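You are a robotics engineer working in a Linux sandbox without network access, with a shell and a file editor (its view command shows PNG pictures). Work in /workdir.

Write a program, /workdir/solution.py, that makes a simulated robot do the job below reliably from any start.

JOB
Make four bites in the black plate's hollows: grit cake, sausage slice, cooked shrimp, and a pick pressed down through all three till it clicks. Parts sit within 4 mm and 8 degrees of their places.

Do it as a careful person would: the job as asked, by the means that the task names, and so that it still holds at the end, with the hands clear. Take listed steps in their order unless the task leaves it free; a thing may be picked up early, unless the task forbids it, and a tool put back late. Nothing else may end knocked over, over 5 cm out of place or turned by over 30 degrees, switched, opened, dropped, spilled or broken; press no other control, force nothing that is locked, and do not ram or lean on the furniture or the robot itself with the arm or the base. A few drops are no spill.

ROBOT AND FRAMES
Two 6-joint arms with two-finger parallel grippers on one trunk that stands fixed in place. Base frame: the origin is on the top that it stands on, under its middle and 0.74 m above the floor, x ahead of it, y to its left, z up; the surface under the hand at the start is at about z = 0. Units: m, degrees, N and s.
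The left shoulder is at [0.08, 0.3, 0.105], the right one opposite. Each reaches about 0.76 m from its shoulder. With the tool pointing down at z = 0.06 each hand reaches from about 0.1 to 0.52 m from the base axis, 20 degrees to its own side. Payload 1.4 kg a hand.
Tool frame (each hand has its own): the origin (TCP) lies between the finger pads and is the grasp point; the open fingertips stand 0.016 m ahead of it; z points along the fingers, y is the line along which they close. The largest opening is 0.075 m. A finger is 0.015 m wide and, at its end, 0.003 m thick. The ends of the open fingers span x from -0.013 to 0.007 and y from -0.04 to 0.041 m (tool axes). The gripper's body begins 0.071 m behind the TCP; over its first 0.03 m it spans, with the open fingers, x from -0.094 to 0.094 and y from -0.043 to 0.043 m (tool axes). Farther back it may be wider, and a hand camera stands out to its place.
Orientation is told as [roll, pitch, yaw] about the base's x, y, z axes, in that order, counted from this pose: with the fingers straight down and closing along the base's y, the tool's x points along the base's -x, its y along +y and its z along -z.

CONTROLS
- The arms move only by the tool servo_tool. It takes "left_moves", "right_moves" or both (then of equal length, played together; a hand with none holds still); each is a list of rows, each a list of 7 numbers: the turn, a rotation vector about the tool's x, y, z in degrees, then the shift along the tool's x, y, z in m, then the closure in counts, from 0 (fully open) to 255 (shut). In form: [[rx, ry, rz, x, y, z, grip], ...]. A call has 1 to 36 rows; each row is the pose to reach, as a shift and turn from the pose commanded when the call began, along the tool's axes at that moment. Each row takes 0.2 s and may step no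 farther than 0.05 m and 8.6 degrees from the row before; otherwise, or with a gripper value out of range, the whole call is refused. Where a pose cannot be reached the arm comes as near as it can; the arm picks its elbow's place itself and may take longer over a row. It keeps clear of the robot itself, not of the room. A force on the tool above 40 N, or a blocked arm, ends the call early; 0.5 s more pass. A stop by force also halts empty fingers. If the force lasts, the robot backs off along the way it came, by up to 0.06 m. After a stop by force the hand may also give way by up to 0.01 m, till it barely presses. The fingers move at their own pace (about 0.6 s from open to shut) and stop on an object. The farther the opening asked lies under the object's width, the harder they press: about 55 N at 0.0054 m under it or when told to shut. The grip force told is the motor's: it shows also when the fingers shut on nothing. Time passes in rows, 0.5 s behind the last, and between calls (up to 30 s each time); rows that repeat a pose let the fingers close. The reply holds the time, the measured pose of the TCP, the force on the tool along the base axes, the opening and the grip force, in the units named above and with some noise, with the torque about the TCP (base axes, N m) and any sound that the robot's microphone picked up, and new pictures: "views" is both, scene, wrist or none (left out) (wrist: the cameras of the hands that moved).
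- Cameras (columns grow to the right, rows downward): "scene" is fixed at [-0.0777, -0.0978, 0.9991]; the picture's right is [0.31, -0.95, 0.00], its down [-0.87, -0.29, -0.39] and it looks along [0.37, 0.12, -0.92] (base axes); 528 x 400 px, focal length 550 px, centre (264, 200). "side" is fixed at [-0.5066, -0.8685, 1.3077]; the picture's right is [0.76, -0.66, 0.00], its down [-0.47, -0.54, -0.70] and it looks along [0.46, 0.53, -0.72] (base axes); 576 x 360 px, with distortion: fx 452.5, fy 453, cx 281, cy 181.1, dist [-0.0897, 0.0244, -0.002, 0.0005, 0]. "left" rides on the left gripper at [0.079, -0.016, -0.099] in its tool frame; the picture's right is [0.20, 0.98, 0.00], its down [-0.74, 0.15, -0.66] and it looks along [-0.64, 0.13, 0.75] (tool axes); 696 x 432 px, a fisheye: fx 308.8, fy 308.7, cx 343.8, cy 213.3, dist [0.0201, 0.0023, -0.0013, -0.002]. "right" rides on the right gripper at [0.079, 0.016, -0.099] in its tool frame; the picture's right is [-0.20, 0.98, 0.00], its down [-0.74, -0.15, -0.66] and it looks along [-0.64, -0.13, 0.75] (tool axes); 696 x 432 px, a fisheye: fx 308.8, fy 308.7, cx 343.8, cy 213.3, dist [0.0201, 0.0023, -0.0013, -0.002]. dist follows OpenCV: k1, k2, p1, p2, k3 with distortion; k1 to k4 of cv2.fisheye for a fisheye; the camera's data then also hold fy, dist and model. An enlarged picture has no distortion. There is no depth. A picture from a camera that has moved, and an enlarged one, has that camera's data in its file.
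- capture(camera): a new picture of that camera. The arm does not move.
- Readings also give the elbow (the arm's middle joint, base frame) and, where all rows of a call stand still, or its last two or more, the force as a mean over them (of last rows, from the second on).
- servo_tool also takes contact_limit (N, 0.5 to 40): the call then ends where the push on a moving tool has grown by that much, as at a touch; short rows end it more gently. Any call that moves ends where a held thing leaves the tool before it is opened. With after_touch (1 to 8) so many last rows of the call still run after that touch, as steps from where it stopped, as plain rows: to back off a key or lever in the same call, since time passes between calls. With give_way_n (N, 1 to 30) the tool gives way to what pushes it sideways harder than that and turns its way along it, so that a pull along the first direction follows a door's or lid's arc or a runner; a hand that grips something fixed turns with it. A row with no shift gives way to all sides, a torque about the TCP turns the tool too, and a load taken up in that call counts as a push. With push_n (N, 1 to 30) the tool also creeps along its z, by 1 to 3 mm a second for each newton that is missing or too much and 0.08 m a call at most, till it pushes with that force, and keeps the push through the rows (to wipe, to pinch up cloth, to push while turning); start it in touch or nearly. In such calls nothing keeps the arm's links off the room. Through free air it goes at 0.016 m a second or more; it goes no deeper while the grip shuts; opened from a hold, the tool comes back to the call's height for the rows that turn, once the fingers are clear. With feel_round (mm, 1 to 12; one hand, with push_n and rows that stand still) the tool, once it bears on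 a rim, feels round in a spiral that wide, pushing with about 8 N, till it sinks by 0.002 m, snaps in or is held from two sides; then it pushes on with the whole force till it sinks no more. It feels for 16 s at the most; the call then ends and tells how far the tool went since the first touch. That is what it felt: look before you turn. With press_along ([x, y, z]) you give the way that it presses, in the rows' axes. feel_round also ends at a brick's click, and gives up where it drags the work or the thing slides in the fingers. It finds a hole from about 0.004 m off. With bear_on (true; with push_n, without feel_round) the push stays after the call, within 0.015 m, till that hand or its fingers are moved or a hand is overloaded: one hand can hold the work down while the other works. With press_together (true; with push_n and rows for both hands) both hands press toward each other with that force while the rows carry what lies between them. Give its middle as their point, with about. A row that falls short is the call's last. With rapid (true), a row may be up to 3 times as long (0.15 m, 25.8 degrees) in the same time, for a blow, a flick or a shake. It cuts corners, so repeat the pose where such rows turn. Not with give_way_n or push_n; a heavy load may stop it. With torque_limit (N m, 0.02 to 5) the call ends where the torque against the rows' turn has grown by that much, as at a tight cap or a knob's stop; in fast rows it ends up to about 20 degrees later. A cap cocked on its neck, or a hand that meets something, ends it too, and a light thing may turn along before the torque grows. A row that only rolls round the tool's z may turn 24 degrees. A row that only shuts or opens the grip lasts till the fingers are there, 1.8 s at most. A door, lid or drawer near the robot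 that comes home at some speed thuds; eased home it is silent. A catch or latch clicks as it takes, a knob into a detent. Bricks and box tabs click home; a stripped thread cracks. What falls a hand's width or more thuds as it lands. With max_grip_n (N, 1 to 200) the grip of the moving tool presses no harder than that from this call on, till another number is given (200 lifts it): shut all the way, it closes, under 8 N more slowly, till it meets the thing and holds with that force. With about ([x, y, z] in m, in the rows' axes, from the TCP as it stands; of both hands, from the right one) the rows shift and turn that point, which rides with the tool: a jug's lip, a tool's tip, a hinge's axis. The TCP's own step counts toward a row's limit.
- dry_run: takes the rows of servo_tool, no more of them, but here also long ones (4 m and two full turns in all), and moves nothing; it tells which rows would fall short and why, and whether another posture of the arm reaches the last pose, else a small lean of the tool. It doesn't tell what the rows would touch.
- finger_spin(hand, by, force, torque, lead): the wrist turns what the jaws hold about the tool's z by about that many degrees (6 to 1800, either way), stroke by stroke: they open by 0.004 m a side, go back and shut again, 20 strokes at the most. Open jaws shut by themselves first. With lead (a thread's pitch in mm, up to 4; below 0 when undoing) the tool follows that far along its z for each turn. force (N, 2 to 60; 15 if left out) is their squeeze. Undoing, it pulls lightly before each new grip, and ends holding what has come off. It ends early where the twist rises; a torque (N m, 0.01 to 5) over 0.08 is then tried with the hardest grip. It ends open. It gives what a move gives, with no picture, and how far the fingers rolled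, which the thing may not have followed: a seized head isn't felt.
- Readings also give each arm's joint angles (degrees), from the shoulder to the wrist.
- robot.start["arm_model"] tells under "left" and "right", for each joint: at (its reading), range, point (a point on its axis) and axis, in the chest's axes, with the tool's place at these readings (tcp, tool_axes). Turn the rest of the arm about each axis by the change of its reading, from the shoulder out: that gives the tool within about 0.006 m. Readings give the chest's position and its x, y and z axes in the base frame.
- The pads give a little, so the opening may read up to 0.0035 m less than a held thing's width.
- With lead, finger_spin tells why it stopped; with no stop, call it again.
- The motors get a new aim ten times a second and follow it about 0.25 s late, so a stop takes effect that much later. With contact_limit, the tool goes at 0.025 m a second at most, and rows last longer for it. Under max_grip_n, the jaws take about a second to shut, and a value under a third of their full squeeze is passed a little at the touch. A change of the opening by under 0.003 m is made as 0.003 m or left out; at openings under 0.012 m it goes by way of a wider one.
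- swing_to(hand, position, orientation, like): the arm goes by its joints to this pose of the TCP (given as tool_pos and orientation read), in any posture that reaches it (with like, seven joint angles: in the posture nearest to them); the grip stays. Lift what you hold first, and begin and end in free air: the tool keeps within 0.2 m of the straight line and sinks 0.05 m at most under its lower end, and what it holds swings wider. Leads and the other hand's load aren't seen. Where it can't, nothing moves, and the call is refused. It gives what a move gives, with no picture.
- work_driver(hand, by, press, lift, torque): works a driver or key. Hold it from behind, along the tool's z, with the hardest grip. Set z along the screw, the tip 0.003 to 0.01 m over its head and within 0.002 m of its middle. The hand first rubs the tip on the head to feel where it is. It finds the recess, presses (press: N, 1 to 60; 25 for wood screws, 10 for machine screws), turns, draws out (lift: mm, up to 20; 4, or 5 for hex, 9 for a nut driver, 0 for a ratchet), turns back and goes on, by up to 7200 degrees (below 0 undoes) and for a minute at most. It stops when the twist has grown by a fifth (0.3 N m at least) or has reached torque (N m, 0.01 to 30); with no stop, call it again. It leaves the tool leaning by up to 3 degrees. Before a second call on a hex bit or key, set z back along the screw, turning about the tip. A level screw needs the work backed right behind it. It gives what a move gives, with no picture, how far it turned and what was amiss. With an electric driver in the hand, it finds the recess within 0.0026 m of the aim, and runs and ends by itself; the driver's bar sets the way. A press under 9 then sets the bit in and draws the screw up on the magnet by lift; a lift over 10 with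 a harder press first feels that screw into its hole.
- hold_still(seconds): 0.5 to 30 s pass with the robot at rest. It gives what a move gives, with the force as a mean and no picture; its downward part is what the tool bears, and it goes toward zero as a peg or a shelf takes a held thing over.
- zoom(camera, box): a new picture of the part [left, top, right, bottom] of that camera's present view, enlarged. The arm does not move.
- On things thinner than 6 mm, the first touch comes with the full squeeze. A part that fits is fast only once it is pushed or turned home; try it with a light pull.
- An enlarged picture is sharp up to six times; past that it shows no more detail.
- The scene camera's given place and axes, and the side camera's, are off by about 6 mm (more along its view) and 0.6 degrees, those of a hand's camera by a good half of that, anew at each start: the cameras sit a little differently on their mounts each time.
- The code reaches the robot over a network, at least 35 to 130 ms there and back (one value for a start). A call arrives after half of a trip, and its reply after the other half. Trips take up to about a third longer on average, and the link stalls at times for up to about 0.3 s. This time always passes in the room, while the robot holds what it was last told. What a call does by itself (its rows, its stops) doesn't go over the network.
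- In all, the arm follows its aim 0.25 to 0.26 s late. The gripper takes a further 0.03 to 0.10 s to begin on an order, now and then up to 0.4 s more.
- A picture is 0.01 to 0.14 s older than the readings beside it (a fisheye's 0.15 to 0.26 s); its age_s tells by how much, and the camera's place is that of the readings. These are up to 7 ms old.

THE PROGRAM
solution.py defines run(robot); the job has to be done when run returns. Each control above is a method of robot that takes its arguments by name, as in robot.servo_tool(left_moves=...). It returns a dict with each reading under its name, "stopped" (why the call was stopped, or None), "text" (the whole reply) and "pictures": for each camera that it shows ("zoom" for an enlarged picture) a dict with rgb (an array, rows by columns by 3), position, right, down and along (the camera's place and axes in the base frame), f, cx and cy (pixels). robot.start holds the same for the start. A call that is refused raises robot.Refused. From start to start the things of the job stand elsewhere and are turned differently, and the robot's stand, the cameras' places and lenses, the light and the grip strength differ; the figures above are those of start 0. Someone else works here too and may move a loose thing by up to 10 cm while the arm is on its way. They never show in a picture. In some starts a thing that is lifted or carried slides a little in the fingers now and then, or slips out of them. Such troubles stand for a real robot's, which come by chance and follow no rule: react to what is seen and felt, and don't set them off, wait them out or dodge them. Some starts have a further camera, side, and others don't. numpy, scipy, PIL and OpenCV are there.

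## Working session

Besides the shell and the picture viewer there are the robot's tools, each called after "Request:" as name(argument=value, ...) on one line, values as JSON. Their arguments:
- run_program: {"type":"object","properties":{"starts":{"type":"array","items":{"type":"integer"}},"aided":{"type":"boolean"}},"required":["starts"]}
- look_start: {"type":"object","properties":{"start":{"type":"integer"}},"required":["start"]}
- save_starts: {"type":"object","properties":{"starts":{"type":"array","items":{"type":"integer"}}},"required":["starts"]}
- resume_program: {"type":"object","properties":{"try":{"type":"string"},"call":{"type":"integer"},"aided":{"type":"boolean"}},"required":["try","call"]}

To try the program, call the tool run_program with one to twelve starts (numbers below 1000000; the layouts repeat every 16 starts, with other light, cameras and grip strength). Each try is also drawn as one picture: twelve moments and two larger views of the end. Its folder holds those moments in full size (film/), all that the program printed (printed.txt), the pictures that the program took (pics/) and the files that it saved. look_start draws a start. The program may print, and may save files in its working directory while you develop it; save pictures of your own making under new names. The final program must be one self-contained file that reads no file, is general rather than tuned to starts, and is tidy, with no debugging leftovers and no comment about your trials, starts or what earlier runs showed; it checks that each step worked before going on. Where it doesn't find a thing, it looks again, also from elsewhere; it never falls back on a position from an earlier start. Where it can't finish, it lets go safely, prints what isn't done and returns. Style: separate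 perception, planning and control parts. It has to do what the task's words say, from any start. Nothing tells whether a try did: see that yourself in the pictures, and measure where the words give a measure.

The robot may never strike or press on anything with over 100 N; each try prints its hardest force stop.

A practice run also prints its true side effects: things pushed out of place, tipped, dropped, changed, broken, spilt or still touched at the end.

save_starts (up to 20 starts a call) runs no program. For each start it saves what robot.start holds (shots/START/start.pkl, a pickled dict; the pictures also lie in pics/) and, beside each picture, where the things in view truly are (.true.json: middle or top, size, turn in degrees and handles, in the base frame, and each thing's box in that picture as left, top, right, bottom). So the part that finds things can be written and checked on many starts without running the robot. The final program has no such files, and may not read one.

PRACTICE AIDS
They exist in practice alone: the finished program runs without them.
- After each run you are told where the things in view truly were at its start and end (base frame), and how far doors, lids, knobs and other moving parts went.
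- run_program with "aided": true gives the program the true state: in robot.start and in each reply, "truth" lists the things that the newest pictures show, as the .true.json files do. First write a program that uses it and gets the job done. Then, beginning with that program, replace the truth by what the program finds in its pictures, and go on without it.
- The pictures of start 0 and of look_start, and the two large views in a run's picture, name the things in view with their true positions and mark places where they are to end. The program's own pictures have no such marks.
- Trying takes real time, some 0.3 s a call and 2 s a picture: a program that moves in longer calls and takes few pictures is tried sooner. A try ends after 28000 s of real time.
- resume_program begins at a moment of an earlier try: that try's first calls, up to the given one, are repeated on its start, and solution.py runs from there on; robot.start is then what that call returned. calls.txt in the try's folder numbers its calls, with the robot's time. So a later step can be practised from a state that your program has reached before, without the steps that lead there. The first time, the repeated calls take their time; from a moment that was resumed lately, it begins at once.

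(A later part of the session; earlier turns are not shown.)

Request:
run_program(starts=[80,81,82,83,84,85,86,87,88,89,90,91], aided=true)

```text
start 80: the program ran to its end; ended at 893 s after 619 calls; force stops 0; side effects: none; picture: runs/076_start80/film.png
truly, at the start (base frame, m): long stoneware plate middle [0.274, 0.011, 0.006], turned -92.0 degrees; grit cake middle [0.212, 0.391, 0.01], turned 170.0 degrees; sausage slice middle [0.097, 0.176, 0.005], turned -150.0 degrees; cooked shrimp middle [0.407, 0.193, 0.011], turned -83.0 degrees; grit cake middle [0.114, 0.072, 0.01], turned 99.0 degrees; sausage slice middle [0.378, 0.432, 0.005], turned -38.0 degrees; cooked shrimp middle [0.404, 0.115, 0.011], turned 7.0 degrees; grit cake middle [0.249, 0.272, 0.01], turned -54.0 degrees; sausage slice middle [0.161, -0.103, 0.005], turned -109.0 degrees; cooked shrimp middle [0.399, 0.039, 0.011], turned 122.0 degrees; grit cake middle [-0.003, 0.154, 0.01], turned -169.0 degrees; sausage slice middle [0.157, -0.295, 0.005], turned -13.0 degrees; cooked shrimp middle [0.393, -0.04, 0.011], turned -163.0 degrees; bamboo pick middle [0.245, -0.213, 0.044], turned -123.0 degrees; bamboo pick middle [0.283, -0.238, 0.044], turned -123.0 degrees; bamboo pick middle [0.322, -0.263, 0.044], turned -123.0 degrees
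truly, at the end (base frame, m): long stoneware plate middle [0.274, 0.011, 0.006], turned -92.0 degrees; grit cake middle [0.278, 0.128, 0.017], turned 37.0 degrees; sausage slice middle [0.278, 0.127, 0.032], turned 143.0 degrees; cooked shrimp middle [0.279, 0.127, 0.044], turned 27.0 degrees; grit cake middle [0.276, 0.051, 0.017], turned 90.0 degrees; sausage slice middle [0.274, -0.029, 0.032], turned -101.0 degrees; cooked shrimp middle [0.274, -0.029, 0.044], turned 27.0 degrees; grit cake middle [0.274, -0.028, 0.017], turned -122.0 degrees; sausage slice middle [0.271, -0.106, 0.032], turned -162.0 degrees; cooked shrimp middle [0.27, -0.106, 0.044], turned 27.0 degrees; grit cake middle [0.271, -0.106, 0.017], turned -68.0 degrees; sausage slice middle [0.277, 0.051, 0.032], turned -11.0 degrees; cooked shrimp middle [0.277, 0.049, 0.044], turned 26.0 degrees; bamboo pick middle [0.274, -0.028, 0.05], turned -119.0 degrees; bamboo pick middle [0.271, -0.106, 0.05], turned -104.0 degrees; bamboo pick middle [0.276, 0.051, 0.05], turned -117.0 degrees
  !! 325 455.9 servo_tool [] stopped in row 3 (right hand): the held thing left the tool;
  !! 355 499.1 servo_tool [] stopped in row 3 (left hand): the held thing left the tool; 
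Setback: a shrimp is no longer where it was.
  !! 436 615.9 servo_tool [] stopped in row 3 (left hand): the held thing left the tool; 
Bite 1: done.
Bite 2: done.
Bite 3: done.
Bite 4: done.
calls 619 clock 889.1 real 1039 cpu 64

start 81: the program ran to its end; ended at 822 s after 574 calls; force stops 0; side effects: none; picture: runs/076_start81/film.png
truly, at the start (base frame, m): long stoneware plate middle [0.271, -0.075, 0.006], turned -92.0 degrees; grit cake middle [0.065, 0.146, 0.01], turned -45.0 degrees; sausage slice middle [0.392, 0.276, 0.005], turned -129.0 degrees; cooked shrimp middle [0.406, 0.034, 0.011], turned -75.0 degrees; grit cake middle [0.284, 0.254, 0.01], turned 34.0 degrees; sausage slice middle [0.477, 0.253, 0.005], turned -11.0 degrees; cooked shrimp middle [0.415, -0.044, 0.011], turned 15.0 degrees; grit cake middle [0.405, 0.159, 0.01], turned 113.0 degrees; sausage slice middle [0.13, -0.066, 0.005], turned -106.0 degrees; cooked shrimp middle [0.421, -0.12, 0.011], turned 130.0 degrees; grit cake middle [0.137, 0.037, 0.01], turned -50.0 degrees; sausage slice middle [0.137, -0.161, 0.005], turned -157.0 degrees; cooked shrimp middle [0.428, -0.198, 0.011], turned -155.0 degrees; bamboo pick middle [0.245, -0.339, 0.044], turned -98.0 degrees; bamboo pick middle [0.291, -0.345, 0.044], turned -98.0 degrees; bamboo pick middle [0.337, -0.352, 0.044], turned -98.0 degrees
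truly, at the end (base frame, m): long stoneware plate middle [0.271, -0.075, 0.006], turned -92.0 degrees; grit cake middle [0.274, -0.036, 0.017], turned -53.0 degrees; sausage slice middle [0.277, 0.041, 0.032], turned -169.0 degrees; cooked shrimp middle [0.274, -0.036, 0.044], turned 26.0 degrees; grit cake middle [0.277, 0.042, 0.017], turned 0.0 degrees; sausage slice middle [0.274, -0.036, 0.032], turned -75.0 degrees; cooked shrimp middle [0.268, -0.194, 0.044], turned 25.0 degrees; grit cake middle [0.271, -0.114, 0.017], turned 66.0 degrees; sausage slice middle [0.267, -0.192, 0.032], turned -157.0 degrees; cooked shrimp middle [0.272, -0.114, 0.044], turned 27.0 degrees; grit cake middle [0.268, -0.193, 0.017], turned -98.0 degrees; sausage slice middle [0.271, -0.115, 0.032], turned -145.0 degrees; cooked shrimp middle [0.276, 0.041, 0.044], turned 30.0 degrees; bamboo pick middle [0.277, 0.042, 0.05], turned -20.0 degrees; bamboo pick middle [0.274, -0.036, 0.05], turned -41.0 degrees; bamboo pick middle [0.271, -0.114, 0.05], turned -49.0 degrees
  !! 191 272.3 servo_tool [] stopped in row 3 (left hand): the held thing left the tool; 
  !! 423 611.6 servo_tool [] stopped in row 3 (right hand): the held thing left the tool;
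Bite 1: done.
Bite 2: done.
Bite 3: done.
Bite 4: done.
calls 574 clock 818.6 real 941 cpu 45

start 82: the program ran to its end; ended at 875 s after 611 calls; force stops 0; side effects: none; picture: runs/076_start82/film.png
truly, at the start (base frame, m): long stoneware plate middle [0.306, 0.217, 0.006], turned 85.0 degrees; grit cake middle [0.326, 0.456, 0.01], turned -145.0 degrees; sausage slice middle [0.413, 0.502, 0.005], turned 13.0 degrees; cooked shrimp middle [0.441, 0.272, 0.011], turned -74.0 degrees; grit cake middle [0.108, 0.49, 0.01], turned -94.0 degrees; sausage slice middle [0.501, 0.574, 0.005], turned 38.0 degrees; cooked shrimp middle [0.45, 0.194, 0.011], turned 16.0 degrees; grit cake middle [0.162, 0.168, 0.01], turned 36.0 degrees; sausage slice middle [0.16, 0.247, 0.005], turned 80.0 degrees; cooked shrimp middle [0.458, 0.118, 0.011], turned 131.0 degrees; grit cake middle [0.159, 0.343, 0.01], turned 119.0 degrees; sausage slice middle [0.249, -0.028, 0.005], turned 10.0 degrees; cooked shrimp middle [0.466, 0.04, 0.011], turned -154.0 degrees; bamboo pick middle [0.381, -0.082, 0.044], turned -89.0 degrees; bamboo pick middle [0.427, -0.081, 0.044], turned -89.0 degrees; bamboo pick middle [0.473, -0.08, 0.044], turned -89.0 degrees
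truly, at the end (base frame, m): long stoneware plate middle [0.306, 0.217, 0.006], turned 85.0 degrees; grit cake middle [0.31, 0.255, 0.017], turned -158.0 degrees; sausage slice middle [0.31, 0.255, 0.032], turned -29.0 degrees; cooked shrimp middle [0.316, 0.334, 0.044], turned 25.0 degrees; grit cake middle [0.304, 0.177, 0.017], turned -112.0 degrees; sausage slice middle [0.305, 0.178, 0.032], turned -18.0 degrees; cooked shrimp middle [0.305, 0.178, 0.044], turned 24.0 degrees; grit cake middle [0.297, 0.101, 0.017], turned 28.0 degrees; sausage slice middle [0.316, 0.334, 0.032], turned 35.0 degrees; cooked shrimp middle [0.311, 0.255, 0.044], turned 24.0 degrees; grit cake middle [0.316, 0.334, 0.017], turned 38.0 degrees; sausage slice middle [0.297, 0.102, 0.032], turned 18.0 degrees; cooked shrimp middle [0.298, 0.1, 0.044], turned 27.0 degrees; bamboo pick middle [0.31, 0.255, 0.05], turned -24.0 degrees; bamboo pick middle [0.316, 0.334, 0.05], turned -6.0 degrees; bamboo pick middle [0.297, 0.101, 0.05], turned -55.0 degrees
Setback: a grit cake is no longer where it was.
Setback: the fingers did not get round a pick.
  !! 427 595.1 servo_tool [] stopped in row 3 (left hand): the held thing left the tool; 
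  !! 454 630.9 servo_tool [] stopped in row 3 (left hand): the held thing left the tool; 
Bite 1: done.
Bite 2: done.
Bite 3: done.
Bite 4: done.
calls 611 clock 871.2 real 1011 cpu 55

start 83: the program ran to its end; ended at 932 s after 671 calls; force stops 0; side effects: none; picture: runs/076_start83/film.png
truly, at the start (base frame, m): long stoneware plate middle [0.197, 0.023, 0.006], turned -87.0 degrees; grit cake middle [0.339, 0.359, 0.01], turned 1.0 degrees; sausage slice middle [0.496, 0.322, 0.005], turned 147.0 degrees; cooked shrimp middle [0.329, 0.157, 0.011], turned -72.0 degrees; grit cake middle [0.189, 0.343, 0.01], turned -121.0 degrees; sausage slice middle [0.187, 0.238, 0.005], turned -35.0 degrees; cooked shrimp middle [0.341, 0.08, 0.011], turned 18.0 degrees; grit cake middle [0.068, 0.135, 0.01], turned -108.0 degrees; sausage slice middle [0.086, 0.049, 0.005], turned -150.0 degrees; cooked shrimp middle [0.35, 0.004, 0.011], turned 133.0 degrees; grit cake middle [0.317, 0.462, 0.01], turned 35.0 degrees; sausage slice middle [0.007, -0.095, 0.005], turned 85.0 degrees; cooked shrimp middle [0.36, -0.074, 0.011], turned -152.0 degrees; bamboo pick middle [0.229, -0.247, 0.044], turned -68.0 degrees; bamboo pick middle [0.272, -0.229, 0.044], turned -68.0 degrees; bamboo pick middle [0.315, -0.212, 0.044], turned -68.0 degrees
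truly, at the end (base frame, m): long stoneware plate middle [0.197, 0.023, 0.006], turned -87.0 degrees; grit cake middle [0.196, 0.063, 0.017], turned -75.0 degrees; sausage slice middle [0.196, 0.061, 0.032], turned 29.0 degrees; cooked shrimp middle [0.2, -0.017, 0.044], turned 32.0 degrees; grit cake middle [0.205, -0.093, 0.017], turned 112.0 degrees; sausage slice middle [0.189, 0.141, 0.032], turned -92.0 degrees; cooked shrimp middle [0.19, 0.14, 0.044], turned 34.0 degrees; grit cake middle [0.189, 0.141, 0.017], turned 35.0 degrees; sausage slice middle [0.199, -0.015, 0.032], turned -135.0 degrees; cooked shrimp middle [0.207, -0.093, 0.044], turned 32.0 degrees; grit cake middle [0.199, -0.016, 0.017], turned 3.0 degrees; sausage slice middle [0.206, -0.093, 0.032], turned -57.0 degrees; cooked shrimp middle [0.196, 0.062, 0.044], turned 32.0 degrees; bamboo pick middle [0.199, -0.016, 0.05], turned -7.0 degrees; bamboo pick middle [0.189, 0.141, 0.05], turned 21.0 degrees; bamboo pick middle [0.205, -0.093, 0.05], turned -30.0 degrees
  !! 233 312.3 servo_tool [] stopped in row 3 (left hand): the held thing left the tool; 
  !! 449 609.1 servo_tool [] stopped in row 4 (left hand): the held thing left the tool; 
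Setback: the left arm stopped: stopped in row 4 (left hand): the held thing left the tool; the commanded pose is now the measured one.
Bite 1: done.
Bite 2: done.
Bite 3: done.
Bite 4: done.
calls 671 clock 928.5 real 1116 cpu 69

start 84: the program ran to its end; ended at 931 s after 650 calls; force stops 0; side effects: none; picture: runs/076_start84/film.png
truly, at the start (base frame, m): long stoneware plate middle [0.293, -0.161, 0.006], turned -91.0 degrees; grit cake middle [0.462, 0.164, 0.01], turned 90.0 degrees; sausage slice middle [0.093, 0.03, 0.005], turned 29.0 degrees; cooked shrimp middle [0.463, -0.081, 0.011], turned -85.0 degrees; grit cake middle [0.079, -0.107, 0.01], turned -98.0 degrees; sausage slice middle [0.336, 0.057, 0.005], turned 68.0 degrees; cooked shrimp middle [0.458, -0.159, 0.011], turned 5.0 degrees; grit cake middle [0.607, 0.098, 0.01], turned 66.0 degrees; sausage slice middle [0.256, -0.571, 0.005], turned 0.0 degrees; cooked shrimp middle [0.451, -0.235, 0.011], turned 120.0 degrees; grit cake middle [0.34, 0.175, 0.01], turned -27.0 degrees; sausage slice middle [0.615, -0.477, 0.005], turned 44.0 degrees; cooked shrimp middle [0.444, -0.313, 0.011], turned -165.0 degrees; bamboo pick middle [0.319, -0.491, 0.044], turned -101.0 degrees; bamboo pick middle [0.364, -0.5, 0.044], turned -101.0 degrees; bamboo pick middle [0.409, -0.509, 0.044], turned -101.0 degrees
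truly, at the end (base frame, m): long stoneware plate middle [0.293, -0.161, 0.006], turned -91.0 degrees; grit cake middle [0.296, -0.044, 0.017], turned 64.0 degrees; sausage slice middle [0.296, -0.122, 0.032], turned 31.0 degrees; cooked shrimp middle [0.295, -0.202, 0.044], turned 29.0 degrees; grit cake middle [0.292, -0.277, 0.017], turned -111.0 degrees; sausage slice middle [0.294, -0.201, 0.032], turned 40.0 degrees; cooked shrimp middle [0.297, -0.122, 0.044], turned 27.0 degrees; grit cake middle [0.294, -0.201, 0.017], turned 17.0 degrees; sausage slice middle [0.292, -0.277, 0.032], turned 56.0 degrees; cooked shrimp middle [0.292, -0.278, 0.044], turned 26.0 degrees; grit cake middle [0.296, -0.121, 0.017], turned -66.0 degrees; sausage slice middle [0.296, -0.044, 0.032], turned 58.0 degrees; cooked shrimp middle [0.297, -0.046, 0.044], turned 33.0 degrees; bamboo pick middle [0.296, -0.044, 0.05], turned -24.0 degrees; bamboo pick middle [0.292, -0.277, 0.05], turned -64.0 degrees; bamboo pick middle [0.296, -0.121, 0.05], turned -38.0 degrees
Setback: a grit cake is no longer where it was.
  !! 423 611.7 servo_tool [] stopped in row 3 (right hand): the held thing left the tool;
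  !! 454 656.1 servo_tool [] stopped in row 3 (right hand): the held thing left the tool;
  !! 482 693.3 servo_tool [] stopped in row 3 (right hand): the held thing left the tool;
  !! 488 699.9 servo_tool [] stopped in row 3 (right hand): the held thing left the tool;
Bite 1: done.
Bite 2: done.
Bite 3: done.
Bite 4: done.
calls 650 clock 927.3 real 1045 cpu 50

start 85: the program ran to its end; ended at 833 s after 585 calls; force stops 0; side effects: none; picture: runs/076_start85/film.png
truly, at the start (base frame, m): long stoneware plate middle [0.312, 0.075, 0.006], turned -94.0 degrees; grit cake middle [0.478, 0.521, 0.01], turned 174.0 degrees; sausage slice middle [0.158, 0.228, 0.005], turned -21.0 degrees; cooked shrimp middle [0.438, 0.217, 0.011], turned -80.0 degrees; grit cake middle [0.301, 0.412, 0.01], turned 65.0 degrees; sausage slice middle [0.486, 0.404, 0.005], turned 121.0 degrees; cooked shrimp middle [0.438, 0.14, 0.011], turned 10.0 degrees; grit cake middle [0.398, 0.388, 0.01], turned -44.0 degrees; sausage slice middle [0.202, -0.014, 0.005], turned 130.0 degrees; cooked shrimp middle [0.437, 0.063, 0.011], turned 125.0 degrees; grit cake middle [0.192, 0.356, 0.01], turned 161.0 degrees; sausage slice middle [0.543, -0.212, 0.005], turned -157.0 degrees; cooked shrimp middle [0.436, -0.016, 0.011], turned -160.0 degrees; bamboo pick middle [0.331, -0.147, 0.044], turned -106.0 degrees; bamboo pick middle [0.375, -0.16, 0.044], turned -106.0 degrees; bamboo pick middle [0.419, -0.173, 0.044], turned -106.0 degrees
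truly, at the end (base frame, m): long stoneware plate middle [0.312, 0.075, 0.006], turned -94.0 degrees; grit cake middle [0.31, 0.037, 0.017], turned 48.0 degrees; sausage slice middle [0.32, 0.191, 0.032], turned -101.0 degrees; cooked shrimp middle [0.305, -0.04, 0.044], turned 25.0 degrees; grit cake middle [0.305, -0.041, 0.017], turned -29.0 degrees; sausage slice middle [0.306, -0.04, 0.032], turned 46.0 degrees; cooked shrimp middle [0.32, 0.191, 0.044], turned 25.0 degrees; grit cake middle [0.315, 0.115, 0.017], turned -94.0 degrees; sausage slice middle [0.31, 0.037, 0.032], turned 126.0 degrees; cooked shrimp middle [0.316, 0.115, 0.044], turned 26.0 degrees; grit cake middle [0.319, 0.191, 0.017], turned 46.0 degrees; sausage slice middle [0.315, 0.116, 0.032], turned 118.0 degrees; cooked shrimp middle [0.31, 0.035, 0.044], turned 26.0 degrees; bamboo pick middle [0.319, 0.191, 0.05], turned -37.0 degrees; bamboo pick middle [0.305, -0.041, 0.05], turned -92.0 degrees; bamboo pick middle [0.315, 0.115, 0.05], turned -69.0 degrees
  !! 391 549.8 servo_tool [] stopped in row 3 (left hand): the held thing left the tool; 
  !! 452 639.0 servo_tool [] stopped in row 3 (right hand): the held thing left the tool;
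Bite 1: done.
Bite 2: done.
Bite 3: done.
Bite 4: done.
calls 585 clock 830.5 real 1004 cpu 58

start 86: the program ran to its end; ended at 980 s after 678 calls; force stops 0; side effects: none; picture: runs/076_start86/film.png
truly, at the start (base frame, m): long stoneware plate middle [0.323, 0.121, 0.006], turned -87.0 degrees; grit cake middle [0.352, 0.468, 0.01], turned -82.0 degrees; sausage slice middle [0.211, 0.14, 0.005], turned 175.0 degrees; cooked shrimp middle [0.446, 0.221, 0.011], turned -76.0 degrees; grit cake middle [0.513, 0.355, 0.01], turned 136.0 degrees; sausage slice middle [0.427, 0.53, 0.005], turned 27.0 degrees; cooked shrimp middle [0.452, 0.143, 0.011], turned 14.0 degrees; grit cake middle [0.181, 0.289, 0.01], turned 118.0 degrees; sausage slice middle [0.171, 0.039, 0.005], turned -54.0 degrees; cooked shrimp middle [0.457, 0.067, 0.011], turned 129.0 degrees; grit cake middle [0.393, 0.385, 0.01], turned 123.0 degrees; sausage slice middle [0.161, -0.149, 0.005], turned -114.0 degrees; cooked shrimp middle [0.462, -0.011, 0.011], turned -156.0 degrees; bamboo pick middle [0.305, -0.151, 0.044], turned -75.0 degrees; bamboo pick middle [0.349, -0.139, 0.044], turned -75.0 degrees; bamboo pick middle [0.393, -0.127, 0.044], turned -75.0 degrees
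truly, at the end (base frame, m): long stoneware plate middle [0.323, 0.121, 0.006], turned -87.0 degrees; grit cake middle [0.329, 0.004, 0.017], turned 56.0 degrees; sausage slice middle [0.326, 0.082, 0.032], turned 165.0 degrees; cooked shrimp middle [0.319, 0.237, 0.044], turned 31.0 degrees; grit cake middle [0.321, 0.16, 0.017], turned 67.0 degrees; sausage slice middle [0.317, 0.238, 0.032], turned -78.0 degrees; cooked shrimp middle [0.322, 0.161, 0.044], turned 31.0 degrees; grit cake middle [0.326, 0.082, 0.017], turned -44.0 degrees; sausage slice middle [0.321, 0.16, 0.032], turned -17.0 degrees; cooked shrimp middle [0.328, 0.003, 0.044], turned 32.0 degrees; grit cake middle [0.318, 0.238, 0.017], turned 99.0 degrees; sausage slice middle [0.329, 0.004, 0.032], turned -108.0 degrees; cooked shrimp middle [0.327, 0.081, 0.044], turned 31.0 degrees; bamboo pick middle [0.321, 0.16, 0.05], turned -68.0 degrees; bamboo pick middle [0.318, 0.238, 0.05], turned -36.0 degrees; bamboo pick middle [0.329, 0.004, 0.05], turned -55.0 degrees
  !! 118 169.9 servo_tool [] stopped in row 8 (left hand): the held thing left the tool; 
Setback: the left arm stopped: stopped in row 8 (left hand): the held thing left the tool; the commanded pose is now the measured one.
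  !! 261 367.0 servo_tool [] stopped in row 3 (left hand): the held thing left the tool; 
  !! 327 464.7 servo_tool [] stopped in row 3 (left hand): the held thing left the tool; 
  !! 423 605.3 servo_tool [] stopped in row 3 (left hand): the held thing left the tool; 
Bite 1: done.
Bite 2: done.
Bite 3: done.
Bite 4: done.
calls 678 clock 976.0 real 1185 cpu 54

start 87: the program ran to its end; ended at 964 s after 691 calls; force stops 0; side effects: none; picture: runs/076_start87/film.png
truly, at the start (base frame, m): long stoneware plate middle [0.322, 0.063, 0.006], turned -89.0 degrees; grit cake middle [0.151, -0.035, 0.01], turned -152.0 degrees; sausage slice middle [0.528, 0.365, 0.005], turned 17.0 degrees; cooked shrimp middle [0.481, 0.205, 0.011], turned -81.0 degrees; grit cake middle [0.306, 0.277, 0.01], turned 116.0 degrees; sausage slice middle [0.196, 0.311, 0.005], turned 53.0 degrees; cooked shrimp middle [0.48, 0.127, 0.011], turned 9.0 degrees; grit cake middle [0.341, 0.39, 0.01], turned -118.0 degrees; sausage slice middle [0.42, -0.279, 0.005], turned -79.0 degrees; cooked shrimp middle [0.479, 0.05, 0.011], turned 124.0 degrees; grit cake middle [0.19, 0.057, 0.01], turned 135.0 degrees; sausage slice middle [0.233, -0.092, 0.005], turned -77.0 degrees; cooked shrimp middle [0.476, -0.028, 0.011], turned -161.0 degrees; bamboo pick middle [0.36, -0.173, 0.044], turned -104.0 degrees; bamboo pick middle [0.405, -0.185, 0.044], turned -104.0 degrees; bamboo pick middle [0.449, -0.196, 0.044], turned -104.0 degrees
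truly, at the end (base frame, m): long stoneware plate middle [0.322, 0.063, 0.006], turned -89.0 degrees; grit cake middle [0.321, 0.023, 0.017], turned 157.0 degrees; sausage slice middle [0.324, -0.054, 0.032], turned -34.0 degrees; cooked shrimp middle [0.321, 0.022, 0.044], turned 29.0 degrees; grit cake middle [0.324, -0.055, 0.017], turned -15.0 degrees; sausage slice middle [0.32, 0.179, 0.032], turned 41.0 degrees; cooked shrimp middle [0.321, 0.18, 0.044], turned 30.0 degrees; grit cake middle [0.322, 0.102, 0.017], turned -172.0 degrees; sausage slice middle [0.321, 0.023, 0.032], turned -86.0 degrees; cooked shrimp middle [0.32, 0.1, 0.044], turned 31.0 degrees; grit cake middle [0.321, 0.178, 0.017], turned 172.0 degrees; sausage slice middle [0.321, 0.102, 0.032], turned -111.0 degrees; cooked shrimp middle [0.324, -0.055, 0.044], turned 29.0 degrees; bamboo pick middle [0.321, 0.178, 0.05], turned -118.0 degrees; bamboo pick middle [0.322, 0.102, 0.05], turned -97.0 degrees; bamboo pick middle [0.324, -0.055, 0.05], turned -86.0 degrees
Setback: a grit cake is no longer where it was.
  !! 468 631.4 servo_tool [] stopped in row 3 (left hand): the held thing left the tool; 
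  !! 496 671.5 servo_tool [] stopped in row 3 (left hand): the held thing left the tool; 
  !! 528 721.7 servo_tool [] stopped in row 3 (right hand): the held thing left the tool;
Bite 1: done.
Bite 2: done.
Bite 3: done.
Bite 4: done.
calls 691 clock 960.8 real 1166 cpu 66

start 88: the program ran to its end; ended at 897 s after 600 calls; force stops 0; side effects: none; picture: runs/076_start88/film.png
truly, at the start (base frame, m): long stoneware plate middle [0.27, 0.046, 0.006], turned -91.0 degrees; grit cake middle [0.179, 0.139, 0.01], turned -91.0 degrees; sausage slice middle [0.107, 0.18, 0.005], turned -83.0 degrees; cooked shrimp middle [0.414, 0.187, 0.011], turned -76.0 degrees; grit cake middle [0.385, 0.37, 0.01], turned -55.0 degrees; sausage slice middle [0.53, 0.321, 0.005], turned -72.0 degrees; cooked shrimp middle [0.42, 0.109, 0.011], turned 14.0 degrees; grit cake middle [0.308, 0.275, 0.01], turned 75.0 degrees; sausage slice middle [0.322, -0.314, 0.005], turned -175.0 degrees; cooked shrimp middle [0.424, 0.033, 0.011], turned 129.0 degrees; grit cake middle [0.222, 0.263, 0.01], turned 120.0 degrees; sausage slice middle [0.11, 0.059, 0.005], turned 126.0 degrees; cooked shrimp middle [0.428, -0.046, 0.011], turned -156.0 degrees; bamboo pick middle [0.272, -0.162, 0.044], turned -99.0 degrees; bamboo pick middle [0.317, -0.169, 0.044], turned -99.0 degrees; bamboo pick middle [0.362, -0.176, 0.044], turned -99.0 degrees
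truly, at the end (base frame, m): long stoneware plate middle [0.27, 0.046, 0.006], turned -91.0 degrees; grit cake middle [0.27, 0.007, 0.017], turned -104.0 degrees; sausage slice middle [0.271, 0.087, 0.032], turned -86.0 degrees; cooked shrimp middle [0.273, 0.086, 0.044], turned 27.0 degrees; grit cake middle [0.271, 0.086, 0.017], turned -120.0 degrees; sausage slice middle [0.272, 0.163, 0.032], turned 178.0 degrees; cooked shrimp middle [0.273, 0.162, 0.044], turned 27.0 degrees; grit cake middle [0.273, 0.163, 0.017], turned 47.0 degrees; sausage slice middle [0.269, -0.072, 0.032], turned -178.0 degrees; cooked shrimp middle [0.269, -0.072, 0.044], turned 28.0 degrees; grit cake middle [0.269, -0.071, 0.017], turned 143.0 degrees; sausage slice middle [0.271, 0.007, 0.032], turned 97.0 degrees; cooked shrimp middle [0.274, 0.006, 0.044], turned 29.0 degrees; bamboo pick middle [0.273, 0.163, 0.05], turned -32.0 degrees; bamboo pick middle [0.271, 0.086, 0.05], turned -84.0 degrees; bamboo pick middle [0.269, -0.071, 0.05], turned -68.0 degrees
  !! 218 313.6 servo_tool [] stopped in row 3 (left hand): the held thing left the tool; 
  !! 307 456.5 servo_tool [] stopped in row 3 (right hand): the held thing left the tool;
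  !! 427 630.4 servo_tool [] stopped in row 3 (left hand): the held thing left the tool; 
Bite 1: done.
Bite 2: done.
Bite 3: done.
Bite 4: done.
calls 600 clock 893.6 real 1036 cpu 47

start 89: the program ran to its end; ended at 950 s after 672 calls; force stops 0; side effects: none; picture: runs/076_start89/film.png
truly, at the start (base frame, m): long stoneware plate middle [0.315, 0.142, 0.006], turned -93.0 degrees; grit cake middle [0.268, 0.388, 0.01], turned 85.0 degrees; sausage slice middle [0.413, 0.363, 0.005], turned -118.0 degrees; cooked shrimp middle [0.429, 0.212, 0.011], turned -76.0 degrees; grit cake middle [0.319, 0.482, 0.01], turned -4.0 degrees; sausage slice middle [0.602, 0.391, 0.005], turned 36.0 degrees; cooked shrimp middle [0.435, 0.134, 0.011], turned 14.0 degrees; grit cake middle [0.129, 0.176, 0.01], turned 35.0 degrees; sausage slice middle [0.214, 0.035, 0.005], turned 49.0 degrees; cooked shrimp middle [0.44, 0.058, 0.011], turned 129.0 degrees; grit cake middle [0.214, 0.483, 0.01], turned 110.0 degrees; sausage slice middle [0.458, -0.263, 0.005], turned -138.0 degrees; cooked shrimp middle [0.444, -0.021, 0.011], turned -156.0 degrees; bamboo pick middle [0.266, -0.138, 0.044], turned -81.0 degrees; bamboo pick middle [0.311, -0.131, 0.044], turned -81.0 degrees; bamboo pick middle [0.357, -0.124, 0.044], turned -81.0 degrees
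truly, at the end (base frame, m): long stoneware plate middle [0.315, 0.142, 0.006], turned -93.0 degrees; grit cake middle [0.31, 0.025, 0.017], turned 106.0 degrees; sausage slice middle [0.321, 0.26, 0.032], turned -149.0 degrees; cooked shrimp middle [0.321, 0.257, 0.044], turned 25.0 degrees; grit cake middle [0.317, 0.181, 0.017], turned -63.0 degrees; sausage slice middle [0.314, 0.103, 0.032], turned 53.0 degrees; cooked shrimp middle [0.317, 0.181, 0.044], turned 26.0 degrees; grit cake middle [0.314, 0.103, 0.017], turned -6.0 degrees; sausage slice middle [0.316, 0.181, 0.032], turned 46.0 degrees; cooked shrimp middle [0.309, 0.024, 0.044], turned 26.0 degrees; grit cake middle [0.321, 0.261, 0.017], turned -95.0 degrees; sausage slice middle [0.309, 0.025, 0.032], turned -95.0 degrees; cooked shrimp middle [0.313, 0.103, 0.044], turned 27.0 degrees; bamboo pick middle [0.317, 0.181, 0.05], turned -24.0 degrees; bamboo pick middle [0.321, 0.261, 0.05], turned 8.0 degrees; bamboo pick middle [0.314, 0.103, 0.05], turned -53.0 degrees
Setback: a grit cake is no longer where it was.
Setback: the fingers did not get round a sausage slice.
  !! 273 368.1 servo_tool [] stopped in row 3 (right hand): the held thing left the tool;
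  !! 304 415.8 servo_tool [] stopped in row 3 (left hand): the held thing left the tool; 
  !! 371 512.4 servo_tool [] stopped in row 3 (left hand): the held thing left the tool; 
  !! 416 576.5 servo_tool [] stopped in row 3 (right hand): the held thing left the tool;
Bite 1: done.
Bite 2: done.
Bite 3: done.
Bite 4: done.
calls 672 clock 947.1 real 1177 cpu 64

start 90: the program ran to its end; ended at 988 s after 663 calls; force stops 0; side effects: none; picture: runs/076_start90/film.png
truly, at the start (base frame, m): long stoneware plate middle [0.312, 0.102, 0.006], turned -91.0 degrees; grit cake middle [0.12, 0.061, 0.01], turned -157.0 degrees; sausage slice middle [0.499, 0.37, 0.005], turned 165.0 degrees; cooked shrimp middle [0.435, 0.238, 0.011], turned -72.0 degrees; grit cake middle [0.608, 0.382, 0.01], turned -63.0 degrees; sausage slice middle [0.373, 0.441, 0.005], turned 173.0 degrees; cooked shrimp middle [0.448, 0.161, 0.011], turned 18.0 degrees; grit cake middle [0.207, 0.198, 0.01], turned -53.0 degrees; sausage slice middle [0.137, -0.172, 0.005], turned 26.0 degrees; cooked shrimp middle [0.458, 0.085, 0.011], turned 133.0 degrees; grit cake middle [0.305, 0.363, 0.01], turned -21.0 degrees; sausage slice middle [0.182, -0.04, 0.005], turned 154.0 degrees; cooked shrimp middle [0.469, 0.008, 0.011], turned -152.0 degrees; bamboo pick middle [0.36, -0.175, 0.044], turned -79.0 degrees; bamboo pick middle [0.405, -0.166, 0.044], turned -79.0 degrees; bamboo pick middle [0.45, -0.157, 0.044], turned -79.0 degrees
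truly, at the end (base frame, m): long stoneware plate middle [0.312, 0.102, 0.006], turned -91.0 degrees; grit cake middle [0.311, 0.063, 0.017], turned 173.0 degrees; sausage slice middle [0.314, 0.219, 0.032], turned 27.0 degrees; cooked shrimp middle [0.31, 0.062, 0.044], turned 28.0 degrees; grit cake middle [0.314, 0.219, 0.017], turned -28.0 degrees; sausage slice middle [0.311, 0.141, 0.032], turned 76.0 degrees; cooked shrimp middle [0.31, -0.016, 0.044], turned 27.0 degrees; grit cake middle [0.311, 0.141, 0.017], turned -14.0 degrees; sausage slice middle [0.311, 0.062, 0.032], turned 49.0 degrees; cooked shrimp middle [0.314, 0.218, 0.044], turned 27.0 degrees; grit cake middle [0.31, -0.015, 0.017], turned -35.0 degrees; sausage slice middle [0.31, -0.016, 0.032], turned 136.0 degrees; cooked shrimp middle [0.311, 0.141, 0.044], turned 28.0 degrees; bamboo pick middle [0.314, 0.219, 0.05], turned -39.0 degrees; bamboo pick middle [0.31, -0.015, 0.05], turned -50.0 degrees; bamboo pick middle [0.311, 0.063, 0.05], turned -46.0 degrees
Setback: a grit cake is no longer where it was.
  !! 210 306.3 servo_tool [] stopped in row 3 (left hand): the held thing left the tool; 
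  !! 440 644.8 servo_tool [] stopped in row 3 (left hand): the held thing left the tool; 
  !! 501 735.1 servo_tool [] stopped in row 3 (right hand): the held thing left the tool;
Bite 1: done.
Bite 2: done.
Bite 3: done.
Bite 4: done.
calls 663 clock 984.4 real 1168 cpu 56

start 91: the program ran to its end; ended at 454 s after 452 calls; force stops 0; side effects: none; picture: runs/076_start91/film.png
truly, at the start (base frame, m): long stoneware plate middle [0.297, -0.121, 0.006], turned -91.0 degrees; grit cake middle [0.072, 0.121, 0.01], turned 5.0 degrees; sausage slice middle [0.257, 0.2, 0.005], turned 128.0 degrees; cooked shrimp middle [0.474, 0.054, 0.011], turned -89.0 degrees; grit cake middle [0.465, 0.225, 0.01], turned -17.0 degrees; sausage slice middle [0.363, 0.315, 0.005], turned -137.0 degrees; cooked shrimp middle [0.462, -0.023, 0.011], turned 1.0 degrees; grit cake middle [0.188, -0.139, 0.01], turned -38.0 degrees; sausage slice middle [0.132, -0.38, 0.005], turned 30.0 degrees; cooked shrimp middle [0.449, -0.099, 0.011], turned 116.0 degrees; grit cake middle [0.169, 0.206, 0.01], turned 176.0 degrees; sausage slice middle [0.43, -0.505, 0.005], turned 161.0 degrees; cooked shrimp middle [0.435, -0.176, 0.011], turned -169.0 degrees; bamboo pick middle [0.243, -0.406, 0.044], turned -88.0 degrees; bamboo pick middle [0.289, -0.404, 0.044], turned -88.0 degrees; bamboo pick middle [0.335, -0.403, 0.044], turned -88.0 degrees
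truly, at the end (base frame, m): long stoneware plate middle [0.297, -0.121, 0.006], turned -91.0 degrees; grit cake middle [0.014, 0.16, 0.01], turned 2.0 degrees; sausage slice middle [0.257, 0.2, 0.005], turned 128.0 degrees; cooked shrimp middle [0.474, 0.054, 0.011], turned -89.0 degrees; grit cake middle [0.297, -0.16, 0.017], turned -128.0 degrees; sausage slice middle [0.363, 0.315, 0.005], turned -137.0 degrees; cooked shrimp middle [0.462, -0.023, 0.011], turned 1.0 degrees; grit cake middle [0.296, -0.239, 0.017], turned -70.0 degrees; cooked shrimp middle [0.449, -0.099, 0.011], turned 116.0 degrees; grit cake middle [0.3, -0.005, 0.017], turned 139.0 degrees; sausage slice middle [0.43, -0.505, 0.005], turned 161.0 degrees; cooked shrimp middle [0.435, -0.176, 0.011], turned -169.0 degrees; bamboo pick middle [0.243, -0.406, 0.044], turned -88.0 degrees; bamboo pick middle [0.289, -0.404, 0.044], turned -88.0 degrees; bamboo pick middle [0.335, -0.403, 0.044], turned -88.0 degrees; bamboo pick middle [0.381, -0.401, 0.044], turned -88.0 degrees
Setback: a grit cake is no longer where it was.
  !! 182 231.7 servo_tool [] stopped in row 7 (left hand): the held thing left the tool; 
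Setback: the left arm stopped: stopped in row 7 (left hand): the held thing left the tool; the commanded pose is now the measured one.
  !! 268 301.4 servo_tool ["left hand out of reach, approached as far as the arm can: row 6 (row 6: the arm would meet the robot's body; short by 0.006 m and 2.0 degrees)"] None
Setback: the left arm stopped: out of reach.
  !! 307 335.3 servo_tool ["left hand out of reach, approached as far as the arm can: row 19 (row 19: the arm would meet the robot's body; short by 0.007 m and 3.0 degrees)"] None
Setback: the left arm stopped: out of reach.
  !! 376 383.5 servo_tool ["left hand out of reach, approached as far as the arm can: row 31 (row 31: the arm would meet the robot's body; short by 0.007 m and 2.0 degrees)"] None
Setback: the left arm stopped: out of reach.
  !! 440 438.7 servo_tool ["right hand out of reach, approached as far as the arm can: row 1 (row 1: the arm would meet the robot's body; short by 0.004 m and 1.0 degrees)"] None
Setback: the right arm stopped: out of reach.
  !! 443 440.3 servo_tool ["right hand out of reach, approached as far as the arm can: row 1 (row 1: the arm would meet the robot's body; short by 0.013 m and 1.0 degrees)"] None
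Setback: the right arm stopped: out of reach.
  !! 446 442.0 servo_tool ["right hand out of reach, approached as far as the arm can: row 1 (row 1: the arm would meet the robot's body; short by 0.009 m and 0.0 degrees)"] None
Setback: the right arm stopped: out of reach.
Bite 1: not done, it lacks: sausage slice, shrimp, pick.
Bite 2: not done, it lacks: grit cake, sausage slice, shrimp, pick.
Bite 3: not done, it lacks: sausage slice, shrimp, pick.
Bite 4: not done, it lacks: sausage slice, shrimp, pick.
calls 452 clock 453.8 real 500 cpu 68
```

```bash
cd /workdir && grep -v "measure\|plate d\|aim-read\|  held\|  settle\|shut" runs/076_start91/trace.txt | cut -c1-170 | sed -n 1,200p
```

```text
25 13 survey plate [0.305 -0.129 0.000] -91.7 card [0.552 -0.108 0.000] [4, 3, 4, 4] spots 12
25 13   bites [0, 0, 0, 0] strays []
82 104 MOVE grit cake right [0.195 -0.145 -0.000] -> 3 cost 0.0 lean -7
86 117 LEFT LOOSE grit cake 3 [-97.0 -108.2 0.1] 
110 149 PLACED grit cake 3 [0.4 1.4 7.0] 
110 149 MOVE grit cake left [0.178 0.200 -0.000] -> 0 cost 0.0 lean -7
117 164 LEFT LOOSE grit cake 0 [-208.3 -136.1 0.9] 
138 192 PLACED grit cake 0 [0.1 0.0 7.0] 
138 192 MOVE grit cake left [0.080 0.116 -0.001] -> 1 cost 0.1 lean -15
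142 197 SETBACK a grit cake is no longer where it was
171 206 survey plate [0.305 -0.129 0.000] -91.7 card [0.552 -0.108 0.000] [2, 4, 4, 4] spots 12
171 206   bites [1, 0, 0, 1] strays []
171 206 MOVE grit cake left [0.475 0.217 -0.000] -> 2 cost 0.4 lean -22
175 221 LEFT LOOSE grit cake 2 [-390.0 160.8 0.4] 
182 232   get clear holding grit cake opening 0.0310 tool [0.471 0.218 0.067]
183 232   take aim [0.1 -0.1 0.0 -0.1 -0.1 -0.0]
187 235 SETBACK the grit cake has left the fingers
213 242 survey plate [0.305 -0.129 0.000] -91.7 card [0.552 -0.108 0.000] [2, 4, 4, 4] spots 12
213 242   bites [1, 0, 0, 1] strays []
213 242 MOVE grit cake left [0.474 0.215 -0.000] -> 2 cost 0.7 lean -22
217 257 LEFT LOOSE grit cake 2 [-388.1 160.5 0.4] 
240 288 PLACED grit cake 2 [-1.2 0.1 7.0] 
240 288 MOVE grit cake left [0.024 0.156 -0.001] -> 1 cost 1.3 lean 10
244 294 LEFT LOOSE grit cake 1 [-238.0 -287.4 -1.0] 
245 294   BARRED left 0 of 3 [-77 -11 128 76 -8 44] 0.064
245 294 NOWAY the left arm would meet the robot's body
245 294 MOVE grit cake left [0.026 0.156 -0.001] -> 1 cost 2.1 lean -15
246 294   BARRED left 3 of 36 [-78 -14 118 86 -6 41] 0.064
247 294   BARRED left 34 of 36 [-99 -33 126 81 7 37] 0.064
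248 294   BARRED left 34 of 36 [-99 -34 126 81 7 37] 0.064
249 294   BARRED left 35 of 36 [-101 -35 127 80 8 37] 0.064
250 294   BARRED left 34 of 36 [-99 -34 125 79 8 37] 0.064
251 294   BARRED left 35 of 36 [-101 -35 127 80 8 37] 0.064
252 294   BARRED left 35 of 36 [-101 -35 127 80 8 37] 0.064
253 294   BARRED left 35 of 36 [-101 -35 127 80 8 37] 0.064
254 294   BARRED left 35 of 36 [-101 -35 127 80 8 37] 0.064
255 294   BARRED left 34 of 36 [-101 -35 126 81 8 37] 0.064
255 294 NOWAY the left arm has no free way
255 294 MOVE grit cake left [0.026 0.156 -0.001] -> 1 cost 2.2 lean -15
256 294   BARRED left 35 of 36 [-98 -34 126 81 -12 -44] 0.064
257 294   BARRED left 35 of 36 [-98 -34 126 81 -12 -44] 0.064
258 294   BARRED left 35 of 36 [-98 -34 126 81 -12 -44] 0.064
259 294   BARRED left 35 of 36 [-98 -34 126 81 -12 -44] 0.064
260 294   BARRED left 30 of 36 [-92 -29 120 78 -8 -20] 0.064
260 294 NOWAY the left arm has no free way
260 294 MOVE grit cake left [0.026 0.156 -0.001] -> 1 cost 2.7 lean 20
263 299 LEFT LOOSE grit cake 1 [-237.3 -288.1 -1.0] 
264 299   BARRED left 0 of 3 [-72 -2 124 79 -13 37] 0.064
264 299 NOWAY the left arm would meet the robot's body
264 299 MOVE grit cake left [0.025 0.156 -0.001] -> 1 cost 3.3 lean 0
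265 299   BARRED left 26 of 36 [-80 -15 118 86 -4 43] 0.064
266 299   BARRED left 26 of 36 [-80 -15 118 86 -4 43] 0.064
268 301 SETBACK the left arm stopped: out of reach
269 302   take aim [-0.1 0.4 0.1 0.2 0.1 -0.0]
299 311 survey plate [0.305 -0.129 0.000] -91.7 card [0.552 -0.108 0.000] [1, 4, 4, 4] spots 12
299 311   bites [1, 0, 1, 1] strays []
299 311 MOVE grit cake left [0.024 0.156 -0.001] -> 1 cost 3.6 lean 10
304 330 LEFT LOOSE grit cake 1 [-235.7 -288.6 -0.3] 
305 330   BARRED left 0 of 3 [-120 -11 127 76 6 -43] 0.064
305 330 NOWAY the left arm would meet the robot's body
305 330 MOVE grit cake left [0.024 0.155 -0.000] -> 1 cost 4.0 lean -22
307 335 SETBACK the left arm stopped: out of reach
308 336   take aim [0.2 -0.5 0.1 -0.2 0.0 0.1]
339 348 survey plate [0.305 -0.129 0.000] -91.7 card [0.552 -0.108 0.000] [1, 4, 4, 4] spots 12
339 348   bites [1, 0, 1, 1] strays []
339 348 MOVE grit cake left [0.024 0.156 -0.001] -> 1 cost 4.4 lean -22
341 357   BARRED left 35 of 36 [-111 -26 122 94 20 109] 0.064
342 357   BARRED left 35 of 36 [-111 -26 122 94 20 109] 0.064
343 357   BARRED left 35 of 36 [-111 -26 122 94 20 109] 0.064
344 357   BARRED left 35 of 36 [-111 -26 122 94 20 109] 0.064
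345 357   BARRED left 35 of 36 [-111 -26 122 94 20 109] 0.064
346 357   BARRED left 35 of 36 [-111 -26 122 94 20 109] 0.064
347 357   BARRED left 35 of 36 [-111 -26 122 94 20 109] 0.064
348 357   BARRED left 35 of 36 [-111 -26 122 94 20 109] 0.064
349 357   BARRED left 35 of 36 [-111 -26 122 94 20 109] 0.064
350 357   BARRED left 35 of 36 [-111 -26 122 94 20 109] 0.064
351 357   BARRED left 35 of 36 [-111 -26 122 94 20 109] 0.064
351 357 NOWAY the left arm has no free way
351 357 MOVE grit cake left [0.024 0.156 -0.001] -> 1 cost 4.5 lean -22
353 359   BARRED left 34 of 36 [-102 -40 128 79 14 42] 0.064
354 359   BARRED left 35 of 36 [-108 -41 129 79 14 43] 0.064
355 359   BARRED left 35 of 36 [-108 -41 129 79 14 43] 0.064
356 359   BARRED left 35 of 36 [-108 -41 129 79 14 43] 0.064
357 359   BARRED left 35 of 36 [-108 -41 129 79 14 43] 0.064
358 359   BARRED left 35 of 36 [-108 -41 129 79 14 43] 0.064
359 359   BARRED left 34 of 36 [-96 -39 128 78 13 40] 0.064
360 359   BARRED left 35 of 36 [-108 -41 129 79 14 43] 0.064
361 359   BARRED left 35 of 36 [-108 -41 129 79 14 43] 0.064
362 359   BARRED left 34 of 36 [-108 -40 128 80 14 43] 0.064
363 359   BARRED left 33 of 36 [-108 -40 128 80 14 43] 0.064
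363 359 NOWAY the left arm has no free way
363 359 MOVE grit cake left [0.024 0.156 -0.001] -> 1 cost 4.7 lean -22
368 371 LEFT LOOSE grit cake 1 [-236.5 -287.7 -1.0] 
369 371   BARRED left 0 of 3 [-89 -37 138 70 -19 -52] 0.064
369 371 NOWAY the left arm would meet the robot's body
369 371 MOVE grit cake left [0.025 0.155 -0.001] -> 1 cost 5.2 lean 20
372 376 LEFT LOOSE grit cake 1 [-235.9 -288.6 -1.0] 
373 376   BARRED left 0 of 3 [-127 -3 124 78 13 -39] 0.064
373 376 NOWAY the left arm would meet the robot's body
373 376 MOVE grit cake left [0.024 0.155 -0.001] -> 1 cost 5.3 lean 0
374 376   BARRED left 35 of 36 [-81 -23 122 85 -1 58] 0.064
376 384 SETBACK the left arm stopped: out of reach
377 384   take aim [0.3 0.1 -0.1 0.0 -0.0 0.0]
407 393 survey plate [0.305 -0.129 0.000] -91.7 card [0.552 -0.108 0.000] [1, 4, 4, 4] spots 12
407 393   bites [1, 0, 1, 1] strays []
407 393 MOVE grit cake left [0.024 0.156 -0.001] -> 1 cost 5.6 lean 0
411 409 LEFT LOOSE grit cake 1 [-236.1 -287.4 -0.6] 
412 409   BARRED left 0 of 3 [-94 -15 128 72 -1 16] 0.064
412 409 NOWAY the left arm would meet the robot's body
412 409 MOVE grit cake left [0.026 0.155 -0.001] -> 1 cost 5.8 lean -15
413 409   BARRED left 35 of 36 [-98 -28 123 91 -16 -96] 0.064
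414 409   BARRED left 35 of 36 [-98 -28 123 91 -16 -96] 0.064
415 409   BARRED left 35 of 36 [-98 -28 123 91 -16 -96] 0.064
416 409   BARRED left 35 of 36 [-98 -28 123 91 -16 -96] 0.064
417 409   BARRED left 35 of 36 [-98 -28 123 91 -16 -96] 0.064
418 409   BARRED left 35 of 36 [-98 -28 123 91 -16 -96] 0.064
418 409 NOWAY the left arm has no free way
418 409 MOVE grit cake left [0.026 0.155 -0.001] -> 1 cost 5.9 lean -15
419 409   BARRED left 27 of 36 [-100 -28 123 86 11 64] 0.064
420 409   BARRED left 35 of 36 [-101 -31 125 87 14 78] 0.064
421 409   BARRED left 35 of 36 [-101 -31 125 87 14 78] 0.064
422 409   BARRED left 35 of 36 [-101 -31 125 87 14 78] 0.064
423 409   BARRED left 35 of 36 [-101 -31 125 87 14 78] 0.064
424 409   BARRED left 35 of 36 [-101 -31 125 87 14 78] 0.064
425 409   BARRED left 35 of 36 [-101 -31 125 87 14 78] 0.064
425 409 NOWAY the left arm has no free way
425 409 MOVE grit cake left [0.026 0.155 -0.001] -> 1 cost 6.0 lean 28
428 416 LEFT LOOSE grit cake 1 [-236.9 -288.3 -1.0] 
429 416   BARRED left 0 of 3 [-67 5 122 81 -18 35] 0.064
429 416 NOWAY the left arm would meet the robot's body
429 416 MOVE grit cake right [0.025 0.156 -0.001] -> 1 cost 6.0 lean -44
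437 435 LEFT LOOSE grit cake 1 [-237.7 -290.4 -0.4] 
440 439 SETBACK the right arm stopped: out of reach
441 440   take aim [-0.2 -0.4 -0.5 -0.1 0.0 -0.0]
443 440 SETBACK the right arm stopped: out of reach
444 441   take aim [0.1 -0.0 0.0 -0.0 0.0 0.0]
446 442 SETBACK the right arm stopped: out of reach
447 443   take aim [0.3 -0.1 -0.2 -0.0 0.0 0.0]
```

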